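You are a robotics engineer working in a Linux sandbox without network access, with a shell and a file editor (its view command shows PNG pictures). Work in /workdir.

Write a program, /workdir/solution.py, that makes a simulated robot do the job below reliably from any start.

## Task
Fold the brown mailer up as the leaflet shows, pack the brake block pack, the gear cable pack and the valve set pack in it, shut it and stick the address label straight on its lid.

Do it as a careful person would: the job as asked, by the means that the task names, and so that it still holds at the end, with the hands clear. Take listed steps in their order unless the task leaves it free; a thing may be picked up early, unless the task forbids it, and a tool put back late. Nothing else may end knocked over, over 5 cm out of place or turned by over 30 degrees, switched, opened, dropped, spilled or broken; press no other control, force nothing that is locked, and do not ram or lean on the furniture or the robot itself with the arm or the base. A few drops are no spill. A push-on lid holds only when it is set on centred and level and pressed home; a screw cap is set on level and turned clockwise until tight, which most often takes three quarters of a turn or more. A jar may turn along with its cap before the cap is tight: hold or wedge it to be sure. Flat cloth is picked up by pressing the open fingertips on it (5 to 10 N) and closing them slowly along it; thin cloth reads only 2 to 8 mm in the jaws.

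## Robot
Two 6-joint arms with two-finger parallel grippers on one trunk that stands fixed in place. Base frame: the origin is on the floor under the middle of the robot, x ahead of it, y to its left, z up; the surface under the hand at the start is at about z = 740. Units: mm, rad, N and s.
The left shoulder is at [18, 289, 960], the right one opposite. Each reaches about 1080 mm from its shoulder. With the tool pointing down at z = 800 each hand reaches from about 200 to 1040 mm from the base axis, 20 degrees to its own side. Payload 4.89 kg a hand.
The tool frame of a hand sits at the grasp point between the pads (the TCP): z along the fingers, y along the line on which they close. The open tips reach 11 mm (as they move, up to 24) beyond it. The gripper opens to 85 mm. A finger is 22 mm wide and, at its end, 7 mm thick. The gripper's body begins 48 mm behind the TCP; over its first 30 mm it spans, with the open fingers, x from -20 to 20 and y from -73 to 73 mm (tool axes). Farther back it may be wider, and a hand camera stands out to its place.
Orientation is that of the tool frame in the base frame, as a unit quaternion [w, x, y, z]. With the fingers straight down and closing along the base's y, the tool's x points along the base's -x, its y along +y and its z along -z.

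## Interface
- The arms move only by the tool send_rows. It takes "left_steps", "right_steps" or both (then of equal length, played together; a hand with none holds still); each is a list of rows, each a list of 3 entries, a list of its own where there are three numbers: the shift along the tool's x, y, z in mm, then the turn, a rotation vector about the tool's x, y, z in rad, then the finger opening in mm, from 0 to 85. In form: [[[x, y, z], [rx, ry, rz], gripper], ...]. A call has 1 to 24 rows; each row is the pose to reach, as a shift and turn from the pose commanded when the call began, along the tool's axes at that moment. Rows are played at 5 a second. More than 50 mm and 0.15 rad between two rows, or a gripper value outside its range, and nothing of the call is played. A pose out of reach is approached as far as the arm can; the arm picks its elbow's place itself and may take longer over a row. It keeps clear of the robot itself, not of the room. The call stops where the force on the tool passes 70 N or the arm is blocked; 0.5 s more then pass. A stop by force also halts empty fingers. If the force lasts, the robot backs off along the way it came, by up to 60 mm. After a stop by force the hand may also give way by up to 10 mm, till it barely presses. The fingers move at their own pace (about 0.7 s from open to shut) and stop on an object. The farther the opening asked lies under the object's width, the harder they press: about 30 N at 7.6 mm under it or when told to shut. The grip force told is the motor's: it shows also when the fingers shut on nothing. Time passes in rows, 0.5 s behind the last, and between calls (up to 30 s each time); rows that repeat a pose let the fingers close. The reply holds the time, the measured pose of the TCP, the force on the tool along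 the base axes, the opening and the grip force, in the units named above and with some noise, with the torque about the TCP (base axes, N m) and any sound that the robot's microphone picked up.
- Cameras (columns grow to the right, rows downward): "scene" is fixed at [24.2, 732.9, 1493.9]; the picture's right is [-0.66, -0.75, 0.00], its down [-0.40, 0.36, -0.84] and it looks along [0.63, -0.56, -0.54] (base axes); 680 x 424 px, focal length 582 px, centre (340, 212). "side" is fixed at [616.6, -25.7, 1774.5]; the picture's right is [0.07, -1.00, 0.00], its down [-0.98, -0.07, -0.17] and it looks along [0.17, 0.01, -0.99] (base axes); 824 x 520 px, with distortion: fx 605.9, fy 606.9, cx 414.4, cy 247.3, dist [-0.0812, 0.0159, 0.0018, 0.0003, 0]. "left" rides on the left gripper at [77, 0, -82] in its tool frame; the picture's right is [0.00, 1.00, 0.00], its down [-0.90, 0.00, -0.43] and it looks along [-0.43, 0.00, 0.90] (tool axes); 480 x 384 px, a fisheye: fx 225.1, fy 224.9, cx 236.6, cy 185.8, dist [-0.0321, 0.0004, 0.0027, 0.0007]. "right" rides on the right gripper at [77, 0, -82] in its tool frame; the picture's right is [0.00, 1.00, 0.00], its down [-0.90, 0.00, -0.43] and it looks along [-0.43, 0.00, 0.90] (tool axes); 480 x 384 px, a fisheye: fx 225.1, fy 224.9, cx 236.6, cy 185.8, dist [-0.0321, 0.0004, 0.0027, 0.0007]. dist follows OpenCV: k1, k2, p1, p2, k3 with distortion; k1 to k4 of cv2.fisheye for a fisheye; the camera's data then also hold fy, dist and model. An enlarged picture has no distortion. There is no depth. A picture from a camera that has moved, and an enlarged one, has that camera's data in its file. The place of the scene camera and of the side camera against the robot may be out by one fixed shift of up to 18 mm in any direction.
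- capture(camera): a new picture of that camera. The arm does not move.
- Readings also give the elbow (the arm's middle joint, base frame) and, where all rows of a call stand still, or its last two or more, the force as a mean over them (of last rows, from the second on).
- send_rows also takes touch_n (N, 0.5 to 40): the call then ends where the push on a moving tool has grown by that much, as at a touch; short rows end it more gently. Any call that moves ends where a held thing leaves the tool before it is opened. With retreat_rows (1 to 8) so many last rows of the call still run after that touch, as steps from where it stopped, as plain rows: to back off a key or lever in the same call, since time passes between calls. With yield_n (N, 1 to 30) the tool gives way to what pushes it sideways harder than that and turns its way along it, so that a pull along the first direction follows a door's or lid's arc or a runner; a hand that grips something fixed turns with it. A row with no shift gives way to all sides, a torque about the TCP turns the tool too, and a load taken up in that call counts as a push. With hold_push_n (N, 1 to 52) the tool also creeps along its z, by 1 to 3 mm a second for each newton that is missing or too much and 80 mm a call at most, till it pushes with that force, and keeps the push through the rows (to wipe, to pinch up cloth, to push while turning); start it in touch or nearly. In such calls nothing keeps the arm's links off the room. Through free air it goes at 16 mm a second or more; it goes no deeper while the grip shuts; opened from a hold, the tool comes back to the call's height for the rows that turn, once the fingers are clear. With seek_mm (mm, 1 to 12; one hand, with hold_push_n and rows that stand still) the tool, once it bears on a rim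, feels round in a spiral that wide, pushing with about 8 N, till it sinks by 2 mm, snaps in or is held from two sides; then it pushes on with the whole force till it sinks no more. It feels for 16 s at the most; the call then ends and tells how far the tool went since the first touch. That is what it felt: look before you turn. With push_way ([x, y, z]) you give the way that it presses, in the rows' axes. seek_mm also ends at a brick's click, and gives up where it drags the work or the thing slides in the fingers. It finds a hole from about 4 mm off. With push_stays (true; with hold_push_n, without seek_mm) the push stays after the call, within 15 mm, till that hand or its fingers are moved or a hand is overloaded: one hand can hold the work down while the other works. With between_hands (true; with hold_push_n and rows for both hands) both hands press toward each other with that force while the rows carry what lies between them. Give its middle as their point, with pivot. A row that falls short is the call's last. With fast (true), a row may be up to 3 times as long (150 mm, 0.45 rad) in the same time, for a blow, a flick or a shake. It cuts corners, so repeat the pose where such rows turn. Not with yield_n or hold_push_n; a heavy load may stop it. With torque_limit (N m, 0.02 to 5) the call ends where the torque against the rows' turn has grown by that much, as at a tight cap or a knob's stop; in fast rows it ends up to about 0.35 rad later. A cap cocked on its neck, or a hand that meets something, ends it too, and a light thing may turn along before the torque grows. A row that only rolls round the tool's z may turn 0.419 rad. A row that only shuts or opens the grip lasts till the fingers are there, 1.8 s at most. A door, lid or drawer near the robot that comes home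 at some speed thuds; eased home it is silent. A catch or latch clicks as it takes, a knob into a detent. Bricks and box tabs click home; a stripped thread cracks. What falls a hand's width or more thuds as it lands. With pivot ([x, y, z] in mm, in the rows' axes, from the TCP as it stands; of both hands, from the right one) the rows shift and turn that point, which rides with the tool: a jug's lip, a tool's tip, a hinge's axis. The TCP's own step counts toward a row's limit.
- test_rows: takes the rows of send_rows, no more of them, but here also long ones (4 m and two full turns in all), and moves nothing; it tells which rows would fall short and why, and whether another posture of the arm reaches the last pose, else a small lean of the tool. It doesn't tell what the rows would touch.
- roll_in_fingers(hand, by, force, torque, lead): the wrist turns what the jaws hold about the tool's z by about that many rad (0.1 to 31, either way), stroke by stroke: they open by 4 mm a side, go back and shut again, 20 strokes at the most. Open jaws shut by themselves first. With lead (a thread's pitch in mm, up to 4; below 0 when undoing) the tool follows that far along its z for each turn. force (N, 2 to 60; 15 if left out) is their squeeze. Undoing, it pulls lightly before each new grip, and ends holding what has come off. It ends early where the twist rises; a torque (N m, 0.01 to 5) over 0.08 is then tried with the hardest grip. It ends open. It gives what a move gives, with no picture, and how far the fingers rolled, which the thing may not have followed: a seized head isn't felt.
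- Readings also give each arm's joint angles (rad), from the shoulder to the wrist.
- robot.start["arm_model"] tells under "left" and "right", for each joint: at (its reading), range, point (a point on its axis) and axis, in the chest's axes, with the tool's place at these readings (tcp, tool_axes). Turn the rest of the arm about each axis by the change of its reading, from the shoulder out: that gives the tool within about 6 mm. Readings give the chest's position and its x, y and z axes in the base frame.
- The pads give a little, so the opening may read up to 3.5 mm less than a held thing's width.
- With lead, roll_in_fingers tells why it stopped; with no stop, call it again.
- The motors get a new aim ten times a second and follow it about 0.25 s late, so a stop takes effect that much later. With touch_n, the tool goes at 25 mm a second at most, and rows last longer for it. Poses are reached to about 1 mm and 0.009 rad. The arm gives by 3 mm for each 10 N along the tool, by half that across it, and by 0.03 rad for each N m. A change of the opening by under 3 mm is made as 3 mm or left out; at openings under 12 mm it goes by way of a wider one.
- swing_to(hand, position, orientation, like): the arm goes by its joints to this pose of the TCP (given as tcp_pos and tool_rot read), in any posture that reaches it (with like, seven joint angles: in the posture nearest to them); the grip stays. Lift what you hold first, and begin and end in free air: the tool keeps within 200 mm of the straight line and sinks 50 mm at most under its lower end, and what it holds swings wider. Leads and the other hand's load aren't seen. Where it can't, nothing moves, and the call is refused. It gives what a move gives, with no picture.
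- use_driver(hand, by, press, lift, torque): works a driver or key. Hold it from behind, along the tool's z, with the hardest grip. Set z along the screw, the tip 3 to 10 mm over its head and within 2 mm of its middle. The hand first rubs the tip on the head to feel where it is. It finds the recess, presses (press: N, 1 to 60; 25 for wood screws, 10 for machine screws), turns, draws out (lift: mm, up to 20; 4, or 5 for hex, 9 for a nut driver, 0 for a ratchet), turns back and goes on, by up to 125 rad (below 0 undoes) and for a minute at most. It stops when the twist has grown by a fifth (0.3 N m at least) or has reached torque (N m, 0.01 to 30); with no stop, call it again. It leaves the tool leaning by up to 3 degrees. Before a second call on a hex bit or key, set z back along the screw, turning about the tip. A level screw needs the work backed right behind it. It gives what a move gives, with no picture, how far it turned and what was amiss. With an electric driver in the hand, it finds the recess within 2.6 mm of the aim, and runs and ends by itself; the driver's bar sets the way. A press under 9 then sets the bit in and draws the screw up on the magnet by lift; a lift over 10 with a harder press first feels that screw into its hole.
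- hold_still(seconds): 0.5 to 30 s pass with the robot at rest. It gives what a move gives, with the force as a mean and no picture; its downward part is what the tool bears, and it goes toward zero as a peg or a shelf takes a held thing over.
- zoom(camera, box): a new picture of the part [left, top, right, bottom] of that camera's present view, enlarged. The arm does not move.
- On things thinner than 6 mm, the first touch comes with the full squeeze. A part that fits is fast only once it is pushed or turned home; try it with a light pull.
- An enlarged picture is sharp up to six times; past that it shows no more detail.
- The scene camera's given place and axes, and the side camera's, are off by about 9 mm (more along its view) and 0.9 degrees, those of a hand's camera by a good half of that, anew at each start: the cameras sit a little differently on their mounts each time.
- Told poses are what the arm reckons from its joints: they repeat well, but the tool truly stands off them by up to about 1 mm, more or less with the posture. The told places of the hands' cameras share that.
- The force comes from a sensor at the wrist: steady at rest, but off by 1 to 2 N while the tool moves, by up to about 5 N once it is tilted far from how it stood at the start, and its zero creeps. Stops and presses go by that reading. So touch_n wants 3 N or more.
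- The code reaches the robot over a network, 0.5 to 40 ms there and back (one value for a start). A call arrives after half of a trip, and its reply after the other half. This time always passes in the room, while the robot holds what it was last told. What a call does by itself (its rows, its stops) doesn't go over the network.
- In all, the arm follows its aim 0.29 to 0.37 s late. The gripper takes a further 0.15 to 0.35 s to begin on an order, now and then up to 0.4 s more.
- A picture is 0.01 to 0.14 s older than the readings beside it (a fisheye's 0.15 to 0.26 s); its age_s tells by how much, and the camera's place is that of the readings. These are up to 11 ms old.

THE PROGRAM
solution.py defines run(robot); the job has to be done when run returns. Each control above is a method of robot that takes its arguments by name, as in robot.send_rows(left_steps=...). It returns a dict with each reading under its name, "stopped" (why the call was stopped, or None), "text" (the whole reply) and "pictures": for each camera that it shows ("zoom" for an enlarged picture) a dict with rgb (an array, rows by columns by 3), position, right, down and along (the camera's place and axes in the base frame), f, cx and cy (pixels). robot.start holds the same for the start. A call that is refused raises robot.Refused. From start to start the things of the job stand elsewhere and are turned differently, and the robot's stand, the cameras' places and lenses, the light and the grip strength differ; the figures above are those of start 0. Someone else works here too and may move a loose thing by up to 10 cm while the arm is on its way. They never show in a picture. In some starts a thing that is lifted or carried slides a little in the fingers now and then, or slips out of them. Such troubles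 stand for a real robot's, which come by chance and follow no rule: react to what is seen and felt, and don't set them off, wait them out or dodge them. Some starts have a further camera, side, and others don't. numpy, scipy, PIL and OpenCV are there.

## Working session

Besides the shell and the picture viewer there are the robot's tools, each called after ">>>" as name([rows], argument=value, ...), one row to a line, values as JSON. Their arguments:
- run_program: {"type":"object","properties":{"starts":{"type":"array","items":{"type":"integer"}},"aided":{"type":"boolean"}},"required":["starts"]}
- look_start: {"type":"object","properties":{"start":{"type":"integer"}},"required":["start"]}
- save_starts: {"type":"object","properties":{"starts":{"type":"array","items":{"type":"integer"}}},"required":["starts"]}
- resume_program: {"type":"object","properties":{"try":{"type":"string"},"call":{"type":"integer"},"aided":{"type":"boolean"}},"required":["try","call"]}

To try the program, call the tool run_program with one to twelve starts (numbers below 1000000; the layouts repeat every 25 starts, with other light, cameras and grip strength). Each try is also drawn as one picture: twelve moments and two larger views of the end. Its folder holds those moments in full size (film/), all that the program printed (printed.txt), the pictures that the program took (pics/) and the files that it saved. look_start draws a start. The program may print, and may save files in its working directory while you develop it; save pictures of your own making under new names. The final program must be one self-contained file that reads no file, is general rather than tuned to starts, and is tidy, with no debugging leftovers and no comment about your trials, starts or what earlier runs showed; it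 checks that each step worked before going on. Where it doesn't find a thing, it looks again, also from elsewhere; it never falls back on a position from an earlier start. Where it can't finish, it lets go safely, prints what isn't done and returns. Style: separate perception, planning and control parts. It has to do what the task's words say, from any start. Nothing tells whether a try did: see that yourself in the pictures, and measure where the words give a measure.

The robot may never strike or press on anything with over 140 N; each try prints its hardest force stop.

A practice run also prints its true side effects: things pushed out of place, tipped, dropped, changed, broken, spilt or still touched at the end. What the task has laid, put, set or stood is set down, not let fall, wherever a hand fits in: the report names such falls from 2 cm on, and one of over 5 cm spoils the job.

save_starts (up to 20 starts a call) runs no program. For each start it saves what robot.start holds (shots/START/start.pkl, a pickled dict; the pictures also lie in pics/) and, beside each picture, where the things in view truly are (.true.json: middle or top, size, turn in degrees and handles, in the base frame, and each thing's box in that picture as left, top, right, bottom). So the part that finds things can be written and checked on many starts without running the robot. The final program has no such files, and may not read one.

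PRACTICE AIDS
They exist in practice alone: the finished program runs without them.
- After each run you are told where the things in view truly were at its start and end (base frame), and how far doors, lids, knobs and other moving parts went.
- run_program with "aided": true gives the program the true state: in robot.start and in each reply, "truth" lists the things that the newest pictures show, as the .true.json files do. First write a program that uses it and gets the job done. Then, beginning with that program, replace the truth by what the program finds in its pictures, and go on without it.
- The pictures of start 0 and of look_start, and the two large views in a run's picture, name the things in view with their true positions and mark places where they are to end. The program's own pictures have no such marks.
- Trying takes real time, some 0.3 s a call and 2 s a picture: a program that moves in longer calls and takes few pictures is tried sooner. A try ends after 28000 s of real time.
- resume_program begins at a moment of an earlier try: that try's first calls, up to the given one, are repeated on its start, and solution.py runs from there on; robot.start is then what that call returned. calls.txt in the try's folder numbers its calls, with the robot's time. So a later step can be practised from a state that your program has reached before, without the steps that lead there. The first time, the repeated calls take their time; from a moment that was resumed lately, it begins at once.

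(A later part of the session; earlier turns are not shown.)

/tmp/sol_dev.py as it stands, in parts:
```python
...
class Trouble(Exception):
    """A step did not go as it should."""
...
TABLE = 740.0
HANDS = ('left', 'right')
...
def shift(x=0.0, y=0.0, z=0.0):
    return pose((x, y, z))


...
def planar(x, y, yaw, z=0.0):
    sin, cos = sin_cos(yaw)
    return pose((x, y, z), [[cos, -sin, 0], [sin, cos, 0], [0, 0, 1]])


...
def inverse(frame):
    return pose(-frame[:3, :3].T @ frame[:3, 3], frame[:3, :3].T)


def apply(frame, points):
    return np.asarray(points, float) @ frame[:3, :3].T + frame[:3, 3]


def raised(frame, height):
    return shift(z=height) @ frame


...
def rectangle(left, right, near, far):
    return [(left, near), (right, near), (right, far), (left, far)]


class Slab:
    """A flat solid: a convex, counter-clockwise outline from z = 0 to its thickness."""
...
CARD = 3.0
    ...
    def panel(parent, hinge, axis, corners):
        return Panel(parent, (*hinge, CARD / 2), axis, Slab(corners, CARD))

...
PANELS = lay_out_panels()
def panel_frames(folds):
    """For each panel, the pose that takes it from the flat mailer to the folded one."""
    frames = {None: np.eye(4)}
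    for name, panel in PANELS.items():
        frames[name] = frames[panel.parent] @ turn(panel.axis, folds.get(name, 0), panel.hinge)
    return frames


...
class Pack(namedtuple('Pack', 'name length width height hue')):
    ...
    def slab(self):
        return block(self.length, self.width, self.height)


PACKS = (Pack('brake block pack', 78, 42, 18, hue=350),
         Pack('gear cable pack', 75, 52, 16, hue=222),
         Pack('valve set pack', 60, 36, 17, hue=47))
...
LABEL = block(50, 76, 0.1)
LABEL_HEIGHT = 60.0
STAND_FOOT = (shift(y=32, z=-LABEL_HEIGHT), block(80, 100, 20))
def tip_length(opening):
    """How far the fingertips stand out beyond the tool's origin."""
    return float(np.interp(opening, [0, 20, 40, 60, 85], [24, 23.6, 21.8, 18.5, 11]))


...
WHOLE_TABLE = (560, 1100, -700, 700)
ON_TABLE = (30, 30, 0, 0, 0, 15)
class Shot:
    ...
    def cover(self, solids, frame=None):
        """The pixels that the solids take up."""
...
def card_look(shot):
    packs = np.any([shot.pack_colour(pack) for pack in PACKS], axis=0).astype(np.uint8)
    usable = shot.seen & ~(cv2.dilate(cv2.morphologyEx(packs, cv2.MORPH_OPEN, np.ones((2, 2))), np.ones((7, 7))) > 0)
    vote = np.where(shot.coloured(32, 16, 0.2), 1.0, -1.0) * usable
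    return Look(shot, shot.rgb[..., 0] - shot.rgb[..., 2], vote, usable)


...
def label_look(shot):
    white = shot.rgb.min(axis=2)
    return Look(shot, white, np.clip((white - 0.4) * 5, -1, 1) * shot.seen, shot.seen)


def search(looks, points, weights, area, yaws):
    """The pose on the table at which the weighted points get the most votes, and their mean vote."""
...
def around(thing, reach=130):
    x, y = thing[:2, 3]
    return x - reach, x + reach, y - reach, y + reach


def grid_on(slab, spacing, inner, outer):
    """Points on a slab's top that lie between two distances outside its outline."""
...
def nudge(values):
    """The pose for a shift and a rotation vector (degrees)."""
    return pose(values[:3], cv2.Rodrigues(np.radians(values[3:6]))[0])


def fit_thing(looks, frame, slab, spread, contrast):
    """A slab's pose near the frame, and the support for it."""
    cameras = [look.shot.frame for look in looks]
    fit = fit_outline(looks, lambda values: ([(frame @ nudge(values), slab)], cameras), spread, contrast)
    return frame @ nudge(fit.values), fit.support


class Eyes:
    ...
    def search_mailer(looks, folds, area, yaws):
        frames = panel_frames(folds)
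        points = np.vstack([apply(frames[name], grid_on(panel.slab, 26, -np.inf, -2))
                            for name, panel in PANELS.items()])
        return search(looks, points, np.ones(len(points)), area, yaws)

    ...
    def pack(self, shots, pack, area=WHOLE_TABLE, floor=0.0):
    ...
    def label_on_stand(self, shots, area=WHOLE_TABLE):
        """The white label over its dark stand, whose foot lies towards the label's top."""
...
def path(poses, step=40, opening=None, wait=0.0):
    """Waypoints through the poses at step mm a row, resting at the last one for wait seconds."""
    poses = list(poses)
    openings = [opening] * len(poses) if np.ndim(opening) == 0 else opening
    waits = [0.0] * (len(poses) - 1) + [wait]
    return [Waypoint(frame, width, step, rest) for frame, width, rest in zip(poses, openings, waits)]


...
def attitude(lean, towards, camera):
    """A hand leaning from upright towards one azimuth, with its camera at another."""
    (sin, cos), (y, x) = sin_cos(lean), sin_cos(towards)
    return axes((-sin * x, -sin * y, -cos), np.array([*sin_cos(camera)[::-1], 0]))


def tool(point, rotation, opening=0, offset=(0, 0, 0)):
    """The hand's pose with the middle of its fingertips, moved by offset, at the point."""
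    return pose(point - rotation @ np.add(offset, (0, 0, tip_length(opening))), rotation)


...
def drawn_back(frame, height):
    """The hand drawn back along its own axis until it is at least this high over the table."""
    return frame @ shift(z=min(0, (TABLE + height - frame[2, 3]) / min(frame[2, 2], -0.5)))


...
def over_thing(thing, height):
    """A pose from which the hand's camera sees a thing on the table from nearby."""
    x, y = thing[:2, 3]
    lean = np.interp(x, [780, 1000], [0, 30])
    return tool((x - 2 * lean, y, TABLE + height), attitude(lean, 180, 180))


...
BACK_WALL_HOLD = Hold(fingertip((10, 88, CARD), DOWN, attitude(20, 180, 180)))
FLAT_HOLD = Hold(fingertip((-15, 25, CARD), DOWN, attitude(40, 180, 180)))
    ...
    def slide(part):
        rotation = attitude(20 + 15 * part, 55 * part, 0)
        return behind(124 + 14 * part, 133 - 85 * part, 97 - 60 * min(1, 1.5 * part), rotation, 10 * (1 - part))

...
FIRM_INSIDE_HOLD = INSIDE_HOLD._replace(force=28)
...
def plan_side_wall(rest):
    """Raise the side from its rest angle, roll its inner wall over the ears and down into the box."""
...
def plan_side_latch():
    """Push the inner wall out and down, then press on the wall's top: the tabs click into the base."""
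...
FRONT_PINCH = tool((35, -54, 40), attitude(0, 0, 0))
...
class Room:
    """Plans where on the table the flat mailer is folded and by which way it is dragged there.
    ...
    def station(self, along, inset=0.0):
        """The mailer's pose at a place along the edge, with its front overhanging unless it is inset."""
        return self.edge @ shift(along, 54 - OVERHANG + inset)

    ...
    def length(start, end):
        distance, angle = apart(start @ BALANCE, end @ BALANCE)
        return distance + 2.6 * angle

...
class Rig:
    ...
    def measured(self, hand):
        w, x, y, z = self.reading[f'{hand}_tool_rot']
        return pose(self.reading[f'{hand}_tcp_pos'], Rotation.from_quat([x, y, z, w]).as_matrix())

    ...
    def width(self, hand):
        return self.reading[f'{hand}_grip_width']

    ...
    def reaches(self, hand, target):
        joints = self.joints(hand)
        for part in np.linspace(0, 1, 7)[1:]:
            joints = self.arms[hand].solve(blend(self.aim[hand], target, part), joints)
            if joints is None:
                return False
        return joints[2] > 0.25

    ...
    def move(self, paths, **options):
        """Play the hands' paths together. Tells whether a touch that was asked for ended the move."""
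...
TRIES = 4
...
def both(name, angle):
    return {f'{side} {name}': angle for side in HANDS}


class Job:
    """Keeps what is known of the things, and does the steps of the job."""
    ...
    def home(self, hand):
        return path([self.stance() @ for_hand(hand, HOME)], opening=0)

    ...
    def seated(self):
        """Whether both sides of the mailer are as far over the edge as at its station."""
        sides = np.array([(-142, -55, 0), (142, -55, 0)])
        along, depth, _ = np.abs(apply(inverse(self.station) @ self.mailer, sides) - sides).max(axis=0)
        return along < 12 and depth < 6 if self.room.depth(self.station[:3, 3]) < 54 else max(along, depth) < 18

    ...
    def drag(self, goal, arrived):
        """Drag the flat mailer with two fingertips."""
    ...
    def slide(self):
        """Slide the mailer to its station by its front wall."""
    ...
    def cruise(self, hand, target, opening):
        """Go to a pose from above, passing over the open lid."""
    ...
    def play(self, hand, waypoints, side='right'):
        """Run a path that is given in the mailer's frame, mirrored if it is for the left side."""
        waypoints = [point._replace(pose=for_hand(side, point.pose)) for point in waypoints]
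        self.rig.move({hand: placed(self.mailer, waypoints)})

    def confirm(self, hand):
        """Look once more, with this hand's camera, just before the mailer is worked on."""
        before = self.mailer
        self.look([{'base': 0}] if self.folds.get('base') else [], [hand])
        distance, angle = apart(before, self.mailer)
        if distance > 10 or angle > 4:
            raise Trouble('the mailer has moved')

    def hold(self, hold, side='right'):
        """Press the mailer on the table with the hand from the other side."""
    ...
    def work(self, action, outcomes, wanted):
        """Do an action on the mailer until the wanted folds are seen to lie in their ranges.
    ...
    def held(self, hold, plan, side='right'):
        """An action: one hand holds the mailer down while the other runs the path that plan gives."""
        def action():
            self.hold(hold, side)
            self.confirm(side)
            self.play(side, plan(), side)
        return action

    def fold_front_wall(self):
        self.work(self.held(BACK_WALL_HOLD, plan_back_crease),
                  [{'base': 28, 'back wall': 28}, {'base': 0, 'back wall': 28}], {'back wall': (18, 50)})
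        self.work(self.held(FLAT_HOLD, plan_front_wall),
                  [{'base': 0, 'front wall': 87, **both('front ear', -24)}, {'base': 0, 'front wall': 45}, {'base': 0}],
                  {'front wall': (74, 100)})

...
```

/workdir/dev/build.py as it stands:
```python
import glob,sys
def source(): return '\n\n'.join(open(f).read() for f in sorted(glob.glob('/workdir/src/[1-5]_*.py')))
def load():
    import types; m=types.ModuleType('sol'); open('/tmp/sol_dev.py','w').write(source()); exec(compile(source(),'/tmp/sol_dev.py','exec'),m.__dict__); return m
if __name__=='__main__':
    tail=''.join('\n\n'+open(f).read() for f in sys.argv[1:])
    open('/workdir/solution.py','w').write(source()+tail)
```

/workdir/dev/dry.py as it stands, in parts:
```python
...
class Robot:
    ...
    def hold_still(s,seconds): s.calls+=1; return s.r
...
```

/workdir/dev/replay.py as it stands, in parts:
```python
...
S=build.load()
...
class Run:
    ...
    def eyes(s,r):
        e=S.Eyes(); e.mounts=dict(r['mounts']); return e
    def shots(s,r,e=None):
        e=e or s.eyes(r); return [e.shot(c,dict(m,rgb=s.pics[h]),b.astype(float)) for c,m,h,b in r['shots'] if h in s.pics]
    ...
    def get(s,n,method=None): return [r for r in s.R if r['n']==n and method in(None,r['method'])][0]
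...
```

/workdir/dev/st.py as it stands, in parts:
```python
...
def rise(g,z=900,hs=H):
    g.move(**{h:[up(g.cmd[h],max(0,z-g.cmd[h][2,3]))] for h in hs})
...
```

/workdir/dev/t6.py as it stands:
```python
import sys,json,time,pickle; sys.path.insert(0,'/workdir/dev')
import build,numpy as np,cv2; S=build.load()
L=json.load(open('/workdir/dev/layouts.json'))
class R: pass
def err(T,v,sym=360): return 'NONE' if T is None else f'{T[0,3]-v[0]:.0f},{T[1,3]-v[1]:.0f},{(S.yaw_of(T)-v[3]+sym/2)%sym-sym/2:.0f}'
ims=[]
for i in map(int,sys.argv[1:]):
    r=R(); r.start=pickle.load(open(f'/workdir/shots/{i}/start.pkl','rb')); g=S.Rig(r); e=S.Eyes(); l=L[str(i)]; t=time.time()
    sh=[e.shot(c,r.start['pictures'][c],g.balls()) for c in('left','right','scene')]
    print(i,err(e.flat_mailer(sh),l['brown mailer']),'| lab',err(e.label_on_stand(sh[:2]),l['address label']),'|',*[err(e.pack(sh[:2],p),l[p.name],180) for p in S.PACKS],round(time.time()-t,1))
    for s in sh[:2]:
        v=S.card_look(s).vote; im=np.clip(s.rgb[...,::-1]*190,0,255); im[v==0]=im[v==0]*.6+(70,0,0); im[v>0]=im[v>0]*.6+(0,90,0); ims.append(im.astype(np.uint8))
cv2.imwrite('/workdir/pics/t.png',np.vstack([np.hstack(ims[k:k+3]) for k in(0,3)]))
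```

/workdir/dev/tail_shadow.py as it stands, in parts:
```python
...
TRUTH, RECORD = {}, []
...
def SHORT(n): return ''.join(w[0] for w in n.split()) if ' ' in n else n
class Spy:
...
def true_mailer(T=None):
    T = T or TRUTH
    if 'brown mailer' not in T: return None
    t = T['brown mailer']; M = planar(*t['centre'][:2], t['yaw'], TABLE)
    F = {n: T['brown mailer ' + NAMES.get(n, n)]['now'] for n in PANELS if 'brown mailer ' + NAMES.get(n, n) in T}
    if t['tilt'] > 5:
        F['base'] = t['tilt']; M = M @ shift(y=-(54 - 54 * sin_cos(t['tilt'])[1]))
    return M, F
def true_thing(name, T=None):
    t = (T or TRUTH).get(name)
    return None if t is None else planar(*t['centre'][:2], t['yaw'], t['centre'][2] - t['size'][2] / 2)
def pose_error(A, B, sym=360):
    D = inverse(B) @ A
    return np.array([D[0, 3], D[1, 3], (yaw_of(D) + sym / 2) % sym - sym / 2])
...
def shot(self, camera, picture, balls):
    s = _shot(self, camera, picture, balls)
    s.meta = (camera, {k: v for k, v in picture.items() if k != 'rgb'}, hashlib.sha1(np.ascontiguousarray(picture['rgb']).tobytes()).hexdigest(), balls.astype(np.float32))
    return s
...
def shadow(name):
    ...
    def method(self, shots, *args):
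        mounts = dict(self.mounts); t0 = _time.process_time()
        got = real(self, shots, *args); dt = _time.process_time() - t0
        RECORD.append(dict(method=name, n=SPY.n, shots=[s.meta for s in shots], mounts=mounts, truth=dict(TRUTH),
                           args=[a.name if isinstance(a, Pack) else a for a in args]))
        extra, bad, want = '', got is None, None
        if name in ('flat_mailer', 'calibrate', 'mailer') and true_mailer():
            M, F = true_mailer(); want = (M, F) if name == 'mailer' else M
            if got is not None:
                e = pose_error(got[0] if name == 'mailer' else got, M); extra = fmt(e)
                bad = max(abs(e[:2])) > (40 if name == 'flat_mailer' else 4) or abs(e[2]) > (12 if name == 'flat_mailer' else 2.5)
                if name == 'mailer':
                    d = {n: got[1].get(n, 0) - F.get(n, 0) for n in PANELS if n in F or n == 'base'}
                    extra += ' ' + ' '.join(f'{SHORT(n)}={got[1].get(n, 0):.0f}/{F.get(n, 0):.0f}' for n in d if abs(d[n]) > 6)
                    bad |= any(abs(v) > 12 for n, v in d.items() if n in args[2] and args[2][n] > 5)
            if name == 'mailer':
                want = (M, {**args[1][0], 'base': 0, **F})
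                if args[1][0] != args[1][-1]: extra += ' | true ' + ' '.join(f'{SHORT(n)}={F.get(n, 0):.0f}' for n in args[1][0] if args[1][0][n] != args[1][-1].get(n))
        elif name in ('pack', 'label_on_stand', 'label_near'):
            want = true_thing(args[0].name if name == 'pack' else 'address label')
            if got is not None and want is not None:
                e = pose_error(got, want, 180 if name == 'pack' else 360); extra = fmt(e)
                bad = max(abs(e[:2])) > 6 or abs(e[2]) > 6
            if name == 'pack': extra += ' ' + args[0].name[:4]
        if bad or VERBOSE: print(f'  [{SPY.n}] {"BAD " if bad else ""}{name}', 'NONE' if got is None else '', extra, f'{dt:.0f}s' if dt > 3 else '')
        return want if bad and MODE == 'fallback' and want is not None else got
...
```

View /workdir/pics/t.png

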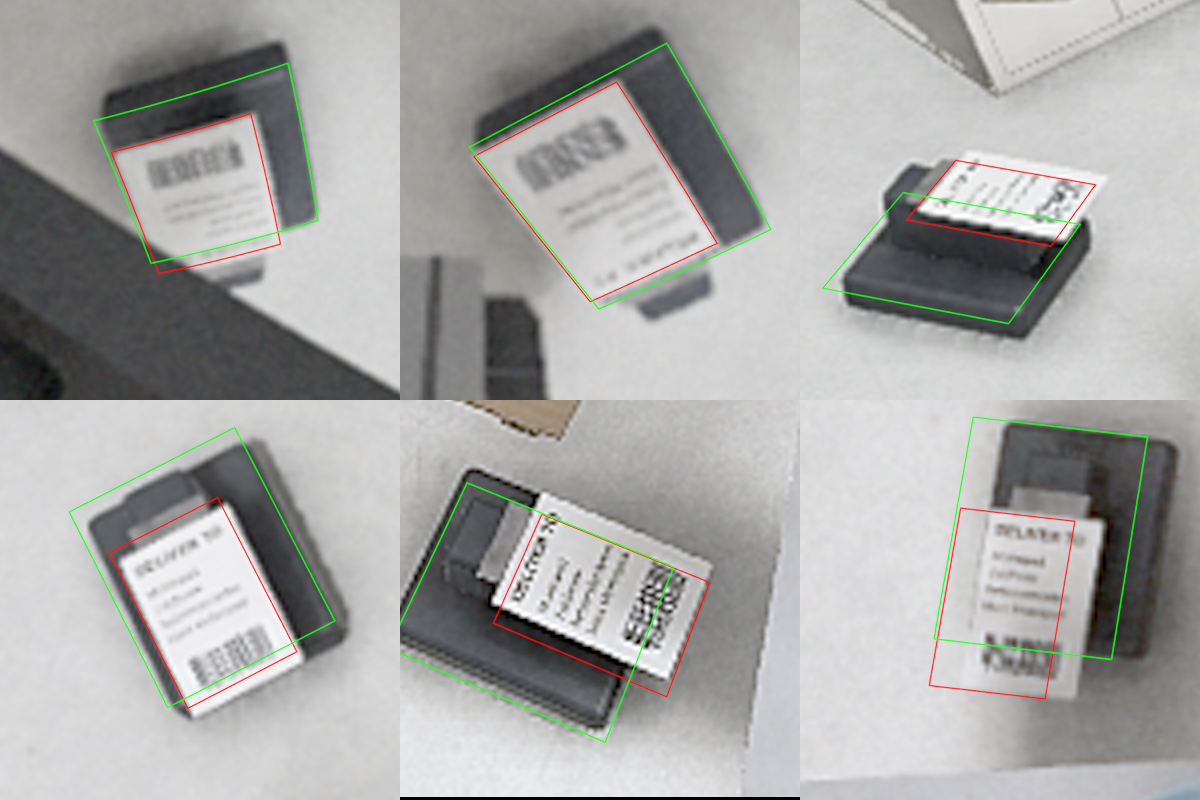

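```bash
cd /workdir; export OMP_NUM_THREADS=1; cat > dev/ed.py <<'E'
class Ed:
    def __init__(s,n):
        import glob; s.p=glob.glob(f'/workdir/src/{n}_*.py')[0]; s.s=open(s.p).read()
    def r(s,a,b):
        assert s.s.count(a)==1,(s.s.count(a),a); s.s=s.s.replace(a,b); return s
    def between(s,a,b,new):
        assert s.s.count(a)==1,(s.s.count(a),a)
        i=s.s.index(a); j=s.s.index(b,i+1) if b else len(s.s); s.s=s.s[:i]+new+s.s[j:]; return s
    def __enter__(s): return s
    def __exit__(s,t,*a):
        if t is None: open(s.p,'w').write(s.s)
E
python3 - <<'E'
import sys; sys.path.insert(0,'dev')
from ed import Ed
with Ed(2) as e:
    e.r('''def search(looks, points, weights, area, yaws):
    """The pose on the table at which the weighted points get the most votes, and their mean vote."""
''','''def search(looks, groups, area, yaws):
    """The pose on the table at which the groups (points, weight) get the most votes, and their mean vote."""
    points = np.vstack([group for group, _ in groups])
    weights = np.concatenate([np.full(len(group), weight) / len(group) for group, weight in groups])
''')
    e.r('''        return search(looks, points, np.ones(len(points)), area, yaws)
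''','''        return search(looks, [(points, 1)], area, yaws)
''')
    e.r('''        mailer, score = self.search_mailer([card_look(shot) for shot in shots], {}, WHOLE_TABLE, range(0, 360, 4))
        return mailer if score > 0.55 else None
''','''        sheet = Slab(rectangle(-280, 280, -170, 330), CARD)
        points = grid_on(sheet, 24, -np.inf, 0)
        distance = np.min([panel.slab.distance(points) for panel in PANELS.values()], axis=0)
        groups = [(points[distance < -2], 1), (points[(distance > 10) & (distance < 50)], -0.7)]
        mailer, score = search([card_look(shot) for shot in shots], groups, WHOLE_TABLE, range(0, 360, 4))
        return mailer if score > 0.5 else None
''')
    e.r('''                return mailer @ nudge(values), {**folds, **bent}
''','''                bent['base'] = bent['back wall'] if folds.get('base') else 0
                return mailer @ nudge(values), {**folds, **bent}
''')
    e.between('''        top, ring = grid_on(pack.slab, 9''','''        if score < 0.3''','''        top, ring = (grid_on(pack.slab, *rule) + (0, 0, floor) for rule in ((9, -np.inf, -2), (14, 6, 20)))
        frame, score = search(looks, [(top, 2), (ring, -1)], area, range(0, 180, 6))
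''')
    e.between('''    def label_on_stand(''','''    def label_near''','''    def label_on_stand(self, shots, area=WHOLE_TABLE):
        """The white label over the dark foot of its stand, which lies towards the label's top."""
        looks = [label_look(shot) for shot in shots]
        place, foot = STAND_FOOT
        lift = (0, 0, LABEL_HEIGHT)
        dark, ring = (apply(place, grid_on(foot, *rule)) + lift for rule in ((8, -np.inf, -2), (20, 25, 50)))
        white = grid_on(LABEL, 8, -np.inf, -2) + lift
        rough, _ = search(looks, [(dark, -1), (ring, 0.7)], area, range(0, 180, 30))
        stand = [(raised(rough, LABEL_HEIGHT) @ place, foot)]
        look = max(looks, key=lambda look: np.count_nonzero(look.shot.cover(stand) & look.usable))

        def turned(yaw):
            middle = apply(stand[0][0], (0, 0, 0))
            camera = apply(inverse(planar(*middle[:2], yaw, TABLE) @ shift(y=-place[1, 3])), look.shot.frame[:3, 3])
            through = dark + (camera - dark) * (LABEL_HEIGHT - dark[:, 2:]) / (camera[2] - dark[:, 2:])
            groups = [(white, 1), (dark[LABEL.distance(through) > 2], -1), (ring, 0.5)]
            return search([look], groups, around(stand[0][0], 70), [yaw])

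        frame, score = max(map(turned, range(0, 360, 6)), key=lambda option: option[1])
        frame, support = fit_thing([look], raised(frame, LABEL_HEIGHT), LABEL, ON_TABLE, 0.3)
        return frame if score > 0.55 and support > 0.25 else None

''')
with Ed(3) as e:
    e.between('def over_thing(','# ---- The long walls','\n')
    e.r('''(330, 40, 200), attitude(10, -90, -90)))


''','''(330, 40, 200), attitude(10, -90, -90)))
LABEL_VIEW = tool((0, -22, 91), attitude(20, -90, -90))

''')
with Ed(5) as e:
    e.r('''        loose.update({name: 15 for guess in guesses for name in guess})
        guesses = [{**self.folds, **guess} for guess in guesses] + [self.folds]
''','''        loose.update({name: 15 for guess in guesses for name in guess})
        guesses = [{**self.folds, **guess, 'base': 0} for guess in (*guesses, {})]
        # While the back wall is bent only a little, the lid may lie flat and hold the base up.
        guesses += [{**folds, 'base': folds['back wall']} for folds in guesses if 10 < folds.get('back wall', 0) < 60]
''')
    e.r('''            self.look([{'base': 0}] if self.folds.get('base') else [])
''','''            self.look()
''')
    e.r('''        self.look([{'base': 0}] if self.folds.get('base') else [], [hand])''','''        self.look(hands=[hand])''')
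    e.between('    def seated(self):','    def drag(','''    def seated(self, overhanging):
        """Whether the mailer is at its station; if it is to overhang, both its sides must do so as planned."""
        sides = np.array([(-142, -55, 0), (142, -55, 0)])
        along, depth, _ = np.abs(apply(inverse(self.station) @ self.mailer, sides) - sides).max(axis=0)
        return along < 20 and depth < (6 if overhanging else 16)

    def seat(self, overhanging=False):
        """Bring the mailer to its station, if it is not there."""
        if self.folds.get('front wall', 0) < 60:
            self.drag(self.station, lambda: self.seated(overhanging))
            return
        for _ in range(TRIES):
            if self.seated(overhanging):
                return
            self.slide()
        raise Trouble('the mailer does not stay where it is put')

''')
    e.r('''            self.drag(goal, lambda: self.room.length(self.mailer, goal) < 25)
        self.seat()''','''            self.drag(goal, lambda: self.room.length(self.mailer, goal) < 25)
        self.seat(overhanging=True)''')
    e.r('''        here, there = self.mailer @ FRONT_PINCH, self.station @ FRONT_PINCH
        self.rig.move({'right': path([raised(here, 130), raised(here, 35)], opening=44)})
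''','''        here = self.mailer @ panel_frames(self.folds)['base'] @ FRONT_PINCH
        there = self.station @ FRONT_PINCH
        self.rig.move({'right': path([drawn_back(here, 190), here @ shift(z=-35)], opening=44)})
''')
    e.r('''    def work(self, action, outcomes, wanted):''','''    def work(self, action, outcomes, wanted, overhanging=False):''')
    e.r('''            self.seat()
            try:''','''            self.seat(overhanging)
            try:''')
    e.between('    def fold_front_wall','    def fold_back_wall','''    def fold_front_wall(self):
        self.work(self.held(BACK_WALL_HOLD, plan_back_crease),
                  [{'back wall': 27}], {'back wall': (18, 50)}, overhanging=True)
        self.work(self.held(FLAT_HOLD, plan_front_wall),
                  [{'front wall': 86, **both('front ear', -25)}, {'front wall': 45}],
                  {'front wall': (74, 100)}, overhanging=True)

''')
    e.r("""{outer: (22, 60)})""","""{outer: (22, 60)}, overhanging=True)""")
    e.r('''            self.cruise('left', over_thing(before, 170), 30)''','''            self.cruise('left', before @ LABEL_VIEW, 0)''')
    e.r('''        self.rig.move({hand: path([drawn_back(self.rig.aim[hand], 170)]) + self.home(hand) for hand in hands})
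''','''        self.rig.move({hand: self.rise(hand, 170) + self.home(hand) for hand in hands})
''')
    e.r('''    def go_home(self''','''    def rise(self, hand, height):
        """The hand's way up to a height: back along its own axis or, where that is out of reach, straight up."""
        here = self.rig.aim[hand]
        back = drawn_back(here, height)
        return path([back if self.rig.reaches(hand, back) else raised(here, back[2, 3] - here[2, 3])])

    def go_home(self''')
    e.r('''path([drawn_back(here, height)])
                           + path''','''self.rise(hand, height) + path''')
E
sed -i "s/want = (M, {\*\*args\[1\]\[0\], 'base': 0, \*\*F})/want = (M, {**args[1][0], 'base': 0, **F}); plain = [g for g in args[1] if not g['base']]/; s/if args\[1\]\[0\] != args\[1\]\[-1\]: extra += .*/if len(plain) > 1: extra += ' | true ' + ' '.join(f'{SHORT(n)}={F.get(n, 0):.0f}' for n in plain[0] if plain[0][n] != plain[-1].get(n))/" dev/tail_shadow.py
python3 - <<'E'
import sys; sys.path.insert(0,'dev')
from replay import *
run=Run('051'); r=run.get(28,'label_on_stand'); sh=run.shots(r)
L=S.true_thing('address label',r['truth']); t=time.time()
g=run.eyes(r).label_on_stand(sh); print(g is not None and S.pose_error(g,L),time.time()-t)
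E
python3 dev/t6.py 0 6 14 20 4 9 12 21 24 1 2 3; python3 dev/dry.py 0;  python3 dev/build.py dev/tail_shadow.py
```

```text
[-0.6  -0.68  0.04] 0.37003636360168457
0 -6,-2,0 | lab NONE | NONE -4,-3,-2 NONE 2.2
6 7,22,-2 | lab NONE | -10,5,22 -12,9,-0 NONE 2.7
14 12,-13,0 | lab 2,-3,-0 | 1,-5,-3 -3,-6,0 NONE 2.4
20 -8,-9,-2 | lab NONE | 9,-3,-1 -0,6,-1 NONE 2.2
4 3,2,0 | lab -5,-5,-1 | -3,0,1 3,-10,-2 -0,-1,-0 2.0
9 9,-6,1 | lab NONE | -2,-4,1 NONE NONE 2.1
12 11,8,1 | lab 4,4,0 | -4,-3,-4 -3,-2,0 NONE 2.0
21 2,-1,0 | lab NONE | -1,-4,-2 -12,-4,-2 -14,2,26 2.0
24 13,-19,0 | lab NONE | 0,4,0 7,-6,-4 NONE 2.1
1 3,-8,-1 | lab NONE | -6,2,2 1,-12,1 -5,-12,13 2.2
2 11,15,2 | lab NONE | 1,4,-1 2,2,-2 NONE 2.2
3 -8,-15,2 | lab NONE | 8,-8,-1 NONE NONE 2.1
0  calls 196 time 637 pics 73 shove rows 0 y 20.0 6
    {'fold_over/fold_side_walls:arms': 10, 'stick_label:r:mailer@': 4, 'stick_label:arms': 6}
```

>>> run_program(starts=[0], aided=true)

```text
start 0: the program ran to its end; ended at 656 s after 254 calls; force stops 0; side effects: none; picture: runs/052_start0/film.png
truly, at the start (base frame, mm): brown mailer middle [746.0, -34.0, 741.0], turned -92.0 degrees; brake block pack middle [907.0, -231.0, 749.0], turned -174.0 degrees; brown mailer inside top [750.0, -35.0, 743.0], turned -92.0 degrees; gear cable pack middle [697.0, -347.0, 748.0], turned 96.0 degrees; valve set pack middle [807.0, -354.0, 748.0], turned -116.0 degrees; address label middle [879.0, 333.0, 800.0], turned -57.0 degrees; brown mailer left front ear middle [668.0, 82.0, 741.0], turned to -0.0 degrees (shut 90.0, open 0.0); brown mailer front wall middle [663.0, -32.0, 741.0], turned to 0.0 degrees (shut 90.0, open 0.0); brown mailer left outer wall middle [750.0, 89.0, 741.0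], turned to -0.0 degrees (shut 90.0, open 0.0); brown mailer left wall top middle [751.0, 121.0, 741.0], turned to 0.0 degrees (shut 90.0, open 0.0); brown mailer left inner wall middle [752.0, 154.0, 741.0], turned to 0.0 degrees (shut 90.0, open 0.0); brown mailer left back ear middle [832.0, 77.0, 741.0], turned to 0.0 degrees (shut 90.0, open 0.0); brown mailer right front ear middle [660.0, -145.0, 741.0], turned to -0.0 degrees (shut 90.0, open 0.0); brown mailer back wall middle [830.0, -37.0, 741.0], turned to -0.0 degrees (shut 90.0, open 0.0); brown mailer right outer wall middle [742.0, -157.0, 741.0], turned to -0.0 degrees (shut 90.0, open 0.0); brown mailer right inner wall middle [740.0, -222.0, 741.0], turned to 0.0 degrees (shut 90.0, open 0.0)
truly, at the end (base frame, mm): brown mailer middle [629.0, 8.0, 741.0], turned -89.0 degrees; brake block pack middle [907.0, -231.0, 749.0], turned -174.0 degrees; brown mailer inside top [633.0, 8.0, 743.0], turned -89.0 degrees; gear cable pack middle [697.0, -347.0, 748.0], turned 96.0 degrees; valve set pack middle [807.0, -354.0, 748.0], turned -116.0 degrees; address label middle [879.0, 333.0, 800.0], turned -57.0 degrees; brown mailer right inner wall middle [632.0, -148.0, 788.0], turned to 50.9 degrees (shut 90.0, open 0.0); brown mailer left lid wing middle [699.0, 113.0, 850.0], turned to 0.1 degrees (shut 90.0, open 0.0); brown mailer right lid wing middle [704.0, -94.0, 850.0], turned to 0.2 degrees (shut 90.0, open 0.0); brown mailer right wall top middle [632.0, -145.0, 757.0], turned to 26.6 degrees (shut 90.0, open 0.0); brown mailer left inner wall middle [625.0, 196.0, 742.0], turned to 0.3 degrees (shut 90.0, open 0.0); brown mailer right front ear middle [590.0, -93.0, 774.0], turned to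 63.4 degrees (shut 90.0, open 0.0); brown mailer left wall top middle [625.0, 164.0, 742.0], turned to -0.3 degrees (shut 90.0, open 0.0); brown mailer left front ear middle [588.0, 101.0, 775.0], turned to 80.5 degrees (shut 90.0, open 0.0); brown mailer right outer wall middle [632.0, -114.0, 748.0], turned to 12.8 degrees (shut 90.0, open 0.0); brown mailer left back ear middle [657.0, 103.0, 769.0], turned to 79.3 degrees (shut 90.0, open 0.0)
truly, parts that move: brown mailer left front ear turns from 90 (shut) to 0 (open) degrees: -0 at the start, -26.4 to 125.7 on the way, 80.5 at the end; brown mailer front wall turns from 90 (shut) to 0 (open) degrees: 0 at the start, 0 to 143.5 on the way, 74.5 at the end; brown mailer left outer wall turns from 90 (shut) to 0 (open) degrees: -0 at the start, -0.1 to 1.1 on the way, 0.1 at the end; brown mailer left wall top turns from 90 (shut) to 0 (open) degrees: 0 at the start, -0.8 to 0 on the way, -0.3 at the end; brown mailer left inner wall turns from 90 (shut) to 0 (open) degrees: 0 at the start, 0 to 0.8 on the way, 0.3 at the end; brown mailer left back ear turns from 90 (shut) to 0 (open) degrees: 0 at the start, -61.7 to 140.8 on the way, 79.3 at the end; brown mailer right front ear turns from 90 (shut) to 0 (open) degrees: -0 at the start, -26.4 to 137 on the way, 63.4 at the end; brown mailer back wall turns from 90 (shut) to 0 (open) degrees: -0 at the start, -0 to 157.2 on the way, 90.9 at the end
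 -5.9 0.0) 
  [28] flat_mailer  (-1.8 -6.1 0.0) 
  [28] calibrate  (0.9 -0.0 0.1) 
  [28] label_on_stand  (-0.6 -0.5 0.0) 
  [28] pack  (-0.8 0.9 -2.1) brak 
  [28] pack  (-1.7 0.9 -1.1) gear 
  [28] pack  (2.7 2.1 -2.1) valv 
[36] t=56 bring the mailer to the edge of the table
  [43] mailer  (0.7 -0.2 -0.5)  
  [50] mailer  (0.5 -0.3 0.4)  
  [57] mailer  (-0.1 -0.6 -0.1)  
[57] t=93 fold the front wall
  [63] mailer  (-0.4 -0.3 -0.2)  
  [70] mailer  (0.8 0.9 -0.0)  | true bw=27 
  [76] mailer  (-0.3 -0.3 -0.1)  
  [84] mailer  (0.7 -0.6 -0.3)  | true fw=86 lfe=-26 rfe=-26 
[84] t=160 fold the back wall
  [90] mailer  (0.7 -0.0 -0.6)  
  [97] mailer  (0.3 -0.6 -0.5)  | true bw=40 
  [103] mailer  (0.2 -0.2 -0.7)  
  [108] STOP stopped in row 3 (left hand): the held thing left the tool; the commanded pose is now the 
  [118] STOP stopped in row 3 (left hand): the held thing left the tool; the commanded pose is now the 
  [122] mailer  (0.6 -0.5 0.0) rbe=-24/-34 lbe=-26/-34 | true bw=91 lid=-23 lbe=-34 rbe=-34 
[122] t=264 fold the ears
  [128] mailer  (0.3 0.1 -0.0) rbe=-24/-34 lbe=-26/-34 
  [138] mailer  (0.3 -0.5 -0.5)  | true bw=81 fw=80 rfe=80 rbe=80 
  [144] mailer  (0.6 -1.0 -0.6)  
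  [154] mailer  (-0.1 -0.5 -0.5)  | true bw=82 fw=78 lfe=81 lbe=80 
[154] t=351 fold the side walls
  [160] mailer  (-0.3 0.1 -0.6)  
  [169] mailer  (0.3 -0.2 0.1)  | true bw=86 fw=83 row=30 
  [175] mailer  (-0.2 0.5 -0.4)  
  [180] STOP stopped in row 17 (right hand): the held thing left the tool; the commanded pose is now th
  [190] mailer  (0.3 -0.4 -0.2) riw=58/65 | true rfe=82 rbe=82 row=46 rwt=36 riw=65 
  [196] mailer  (-0.1 0.4 -0.4) riw=57/65 
  [199] STOP stopped in row 4 (right hand): the held thing left the tool; the commanded pose is now the
  [201] STOP stopped in row 15 (right hand): the held thing left the tool; the commanded pose is now th
  [207] STOP stopped in row 9 (right hand): the held thing left the tool; the commanded pose is now the
  [212] mailer  (0.4 -1.1 -0.3) row=31/25 riw=57/65 | true rfe=80 rbe=80 row=25 rwt=35 riw=65 
  [218] BAD mailer  (6.0 -0.4 -0.1) riw=57/65 
  [232] BAD mailer  (1.0 -0.3 -0.2) rfe=81/63 | true rfe=63 rbe=80 row=13 rwt=27 riw=51 
  [238] mailer  (0.6 1.2 -0.2)  
  [252] mailer  (0.1 -0.3 0.4)  | true rfe=63 rbe=80 row=13 rwt=27 riw=51 
Stopped: the right outer wall stands at 12 degrees. Not done: fold the side walls, put the packs in, fold the wings and the tuck, shut the lid, stick the label on.
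[254] t=656 end
```

```bash
cd /workdir; sed -n '/^def side/,/^def [a-z_]*pack/p' dev/st.py | cut -c1-250 | head -60; grep -n "^def " dev/st.py | cut -c1-90; sed -n 170,190p runs/052_start0/calls.txt
```

```text
def side(g,M,s,held=False):
    w,o=hands(s); settle(g)
    hold(g,M@mirror(IN_HOLD,s),28,h=o,above=130); M=truth(g,'held')
    P=lambda T:M@mirror(T,s)
    if s>0: upright(g,M,s)
    S=shift(y=-25)@lift(-8)
    g.move(**{w:[(up(P(shift(x=40)@S),130),0),P(S)]})
    g.move(**{w:[P(lift(a)) for a in span(-8,66,4)]},mm=12); dwell(g,2); rep(g,0,M); truth(g,66)
    g.move(**{w:[P(lift(a)) for a in span(66,16,6)]+[P(shift(y=-35)@lift(16))]},mm=20); M=truth(g,'rest')
    S=shift(x=30)@heave(15)[0]
    g.move(**{w:[P(shift(y=-110,z=25)@S),P(S)]})
    g.move(**{w:[(P(heave(a)[0]),heave(a)[1]) for a in span(15,90,4)]},mm=12); rep(g,0,M); M=truth(g,'up')
    g.move(**{w:[(P(roll(b)[0]),44) for b in span(0,80,5)]},mm=8); rep(g,0,M); truth(g,80)
    g.move(**{w:[P(foot(*p)) for p in ((52,55,6),(53,20,0),(56,11,-5),(66,11,-5))]},mm=6)
    g.move(**{w:[P(foot(*p)) for p in ((72,13,-5),(92,22,-5),(93,23,-5))]},mm=2); rep(g,0,M); truth(g,'out')
    g.move(**{w:[P(foot(*p)) for p in ((94,18,-5),(95,9,-5))]},mm=2); rep(g,0,M); truth(g,'down')
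    g.move(**{w:[P(foot(72,12,-5)),P(foot(72,75,0)),(P(model.tp((88,0,72),DOWN,cam(-90))),0)]}); M=truth(g,'open')
    g.move(**{w:[P(model.tp((87.5,0,z),DOWN,cam(-90))) for z in(64,55,55)]},mm=3); rep(g,0,M); truth(g,'top')
    g.move(**{w:[up(g.cmd[w],40)]}); truth(g,'free')
def foot(x,z,t): return model.tp((x,0,z),lean(t,0),cam(-90),(0,INNER*22,tip_len(44)))
STANDBY=model.tp((190,-30,150),lean(10,0),cam(-100))
def standby(g,M,hs=H): g.move(**{h:[(M@mirror(STANDBY,1 if h=='right' else -1),0)] for h in hs})
def fine(g,*N): A=g.angles(); print('   ',*[f'{SHORT(n)}={A[n]}' for n in N],g.truth['brown mailer']['centre'],g.r['right_grip_width'],g.r['right_finger_force'])
# ---- packs
BOX={'front wall':90,'back wall':90,'lid':-21,**{f'{s} {n}':90 for s in('left','right') for n in('front ear','back ear','outer wall','wall top','inner wall')}}
PACKS={'gear cable pack':((75,52,16),-44,-12),'valve set pack':((60,36,17),51,12),'brake block pack':((78,42,18),7.5,0)}
DEEP=8.5
def stow(n,pitch=0):
    """tool pose (mailer frame) that sets the pack down"""
    (l,w,h),X,t=PACKS[n]
    R=rot((0,1,0),-t)@axes(lean(pitch,-90),(0,-1,0)); z=4+h-DEEP+w/2*abs(sc(t)[0]) if t else 21.5
    return pose(np.array([X-(h-DEEP)*sc(t)[0],6,z])-R[:,2]*tip_len(w),R)
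def slide_back(g,M,G):
    settle(g); T=model.tp((90,0,42),DOWN,cam(-90))
    g.move(right=[(M@up(T,70),40),M@T]); g.move(right=[(None,0)]); print(g.r['right_grip_width'])
    g.move(right=[G@T],mm=15); g.move(right=[(None,40)]); g.sync('right'); g.move(right=[G@up(T,110)]); return truth(g,'slid')
def pack(g,M,n):
7:def finger(p,d,z,x,w=0):
11:def up(T,z): return shift(z=z)@T
12:def sc(a): return np.sin(rad(a)),np.cos(rad(a))
13:def span(a,b,step=5): return np.linspace(a,b,int(abs(a-b)/step)+2)
14:def tipm(g,h,M): return apply(inv(M)@g.meas(h),(0,0,tip_len(g.grip[h])))
15:def rise(g,z=900,hs=H):
17:def rep(g,tag,M): print(*[f'{h[0]}F{np.round(F(g,h,M)).astype(int).tolist()}'.replace('
18:def look(g,tag,M,cam='scene',p=(0,0,40),half=200): return state(g,tag,cam,apply(M,p),ha
19:def lowest(p,z,x,d):
24:def truth(g,tag=None):
30:def settle(g):
32:def find_edge(g,y=-330):
36:def drag(g,G):
45:def dwell(g,t=3): g.note(g.robot.hold_still(seconds=t))
46:def ramp(a,hinge,length,t,extra=0,over=10):
51:def kink(a): return ramp(a,(38,54,1.5),167,min(45,82-a),over=14)
52:def front(a,extra=0): return ramp(a,(38,-54,1.5),58.8,np.interp(a,[45,120],[45,15]),ext
54:def hold(g,L,n=20,w=0,h='left',above=70):
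56:def kink_back(g,M):
64:def front_wall(g,M):
72:def behind(a,r,X,bend=0,z=lean(20,0),extra=0):
78:def wing(a,bend=10):
85:def slide(k):
88:def squash(a,extra=0): return behind(a,48,37,z=lean(35,55),extra=extra)
90:def recline(a): return ramp(a,LID_HINGE,157.5,min(45,85-a),over=14)
91:def back_wall(g,M):
106:def mirror(T,s):
109:def hands(s): return ('right','left') if s>0 else ('left','right')
110:def release(k):
112:def release_back(g,M):
117:def cam(r): return np.array([sc(r)[1],sc(r)[0],0])
120:def ear(a,f,r=35,z=22):
125:def ears(g,M,s,top=149):
135:def lift(a):
138:def heave(a):
142:def chain(b): return {'right outer wall':90,'right wall top':min(b,90),'right inner wa
143:def roll(b):
151:def upright(g,M,s=1):
159:def side(g,M,s,held=False):
178:def foot(x,z,t): return model.tp((x,0,z),lean(t,0),cam(-90),(0,INNER*22,tip_len(44)))
180:def standby(g,M,hs=H): g.move(**{h:[(M@mirror(STANDBY,1 if h=='right' else -1),0)] for
181:def fine(g,*N): A=g.angles(); print('   ',*[f'{SHORT(n)}={A[n]}' for n in N],g.truth['
186:def stow(n,pitch=0):
191:def slide_back(g,M,G):
195:def pack(g,M,n):
203:def on_lid(A,X,Y,t=0,name='lid',camx=-1):
207:def top_grip(lid=0): return on_lid({**BOX,'lid':lid},10,209,12)
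209:def right_lid(g,M,far=25):
216:def flap(a,extra=0):
219:def lid_wing(g,M,s,top=160):
226:def shut(lid,tuck): return {**BOX,'lid':lid,'tuck flap':tuck,'left lid wing':90,'right
228:def tuck_grip(lid,tuck,t=0): return on_lid(shut(lid,tuck),0,242,t,'tuck flap',1)
229:def corner(lid,tuck,t,slack=0,d=31,X=0):
235:def tuck_on(g,M):
238:def along(K,n=5): return [s for a,b in zip(K,K[1:]) for s in np.linspace(a,b,n)]
239:def tuck(g,M):
247:def close(g,M):
250:def push(lid,w,extra=0,t=25,d=40):
255:def nip(y=-26,t=62,z=0): return model.tp((0,y,z),lean(t,-90),(-1,0,0))
257:def lay(a): return SPOT@nip(38-64.5*sc(a)[1],62,64.5*sc(a)[0])
258:def thumb(y,z=0,x=0): return SPOT@model.tp((x,y,z),lean(15,0),(0,-1,0))
170 395.2 s send_rows
171 399.1 s send_rows
172 401.4 s send_rows
173 402.5 s send_rows
174 403.6 s hold_still
175 403.6 s capture
176 409.5 s send_rows
177 415.0 s send_rows
178 417.8 s send_rows
179 423.4 s send_rows
180 427.6 s send_rows
181 429.6 s send_rows
182 435.2 s send_rows
183 441.4 s send_rows
184 447.5 s send_rows
185 453.0 s send_rows
186 453.9 s send_rows
187 456.5 s send_rows
188 457.5 s hold_still
189 457.6 s capture
190 457.6 s capture
```

```bash
cd /workdir; export OMP_NUM_THREADS=1; cat > dev/tail_resume.py <<'E'
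# ---- dev only: rebuild the job's state at a moment of an earlier try
import glob, json
TRACE = []
def trace(job):
    rig = job.rig; M, F = true_mailer()
    tips = ' '.join(f"{h[0]}{np.round(apply(inverse(M) @ rig.measured(h), (0, 0, tip_length(rig.width(h))))).astype(int).tolist()}F{np.round(M[:3, :3].T @ rig.reading[h + '_contact_force']).astype(int).tolist()}w{rig.width(h):.0f}".replace(' ', '') for h in TRACE_HANDS)
    print(f'   {SPY.n}', tips, ' '.join(f'{SHORT(n)}={F.get(n, 0):.0f}' for n in TRACE))
TRACE_HANDS = ['right']
def resumed(robot, run_name, call):
    global SPY
    d = glob.glob(f'/workdir/runs/{run_name}*')[0]; start = int(d.split('start')[-1])
    R = [r for r in pickle.load(open(d + '/record.pkl', 'rb')) if r['n'] <= call]
    TRUTH.update(R[-1]['truth']); RECORD.extend(R)
    SPY = Spy(robot); SPY.n = call
    first = pickle.load(open(f'/workdir/shots/{start % 25}/start.pkl', 'rb'))
    SPY.start = {**first, **SPY.hold_still(seconds=0.5)}
    job = Job(SPY); job.eyes.mounts = R[-1]['mounts']
    for h in HANDS:
        if job.rig.opening[h] < 2: job.rig.opening[h] = 0
    job.mailer, job.folds = true_mailer()
    job.packs = {p: true_thing(p.name) for p in PACKS}; job.label = true_thing('address label')
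    e = min((590, 640, 690), key=lambda v: abs(v - json.load(open('/workdir/dev/layouts.json'))[str(start % 25)]['edge'][1]))
    job.room = Room(planar(e, 0, -90, TABLE)); job.rig.table_front = e
    job.station = job.room.station(job.room.along(job.mailer))
    send = job.rig.send
    def traced(*a):
        try: return send(*a)
        finally:
            if TRACE: trace(job)
    job.rig.send = traced
    return job
def finish(job, first):
    steps = job.steps(); k = [n for n, _ in steps].index(first)
    for n, f in steps[k:]:
        try: f()
        except Trouble as t:
            print('Stopped:', t); break
    print(f'[{SPY.n}] t={SPY.t:.0f} end')
E
cat > /tmp/t.py <<'E'
def run(robot):
    job = resumed(robot, '052', 169)
    job.hold(FIRM_INSIDE_HOLD); job.confirm('right')
    TRACE[:] = ['right outer wall','right wall top','right inner wall','front wall','back wall','right front ear','right back ear']
    job.rig.ROWS_A_CALL = 6
    job.play('right', plan_side_wall(30))
    job.play('right', plan_side_latch())
E
python3 dev/build.py dev/tail_shadow.py dev/tail_resume.py /tmp/t.py
```

```text
(no output)
```

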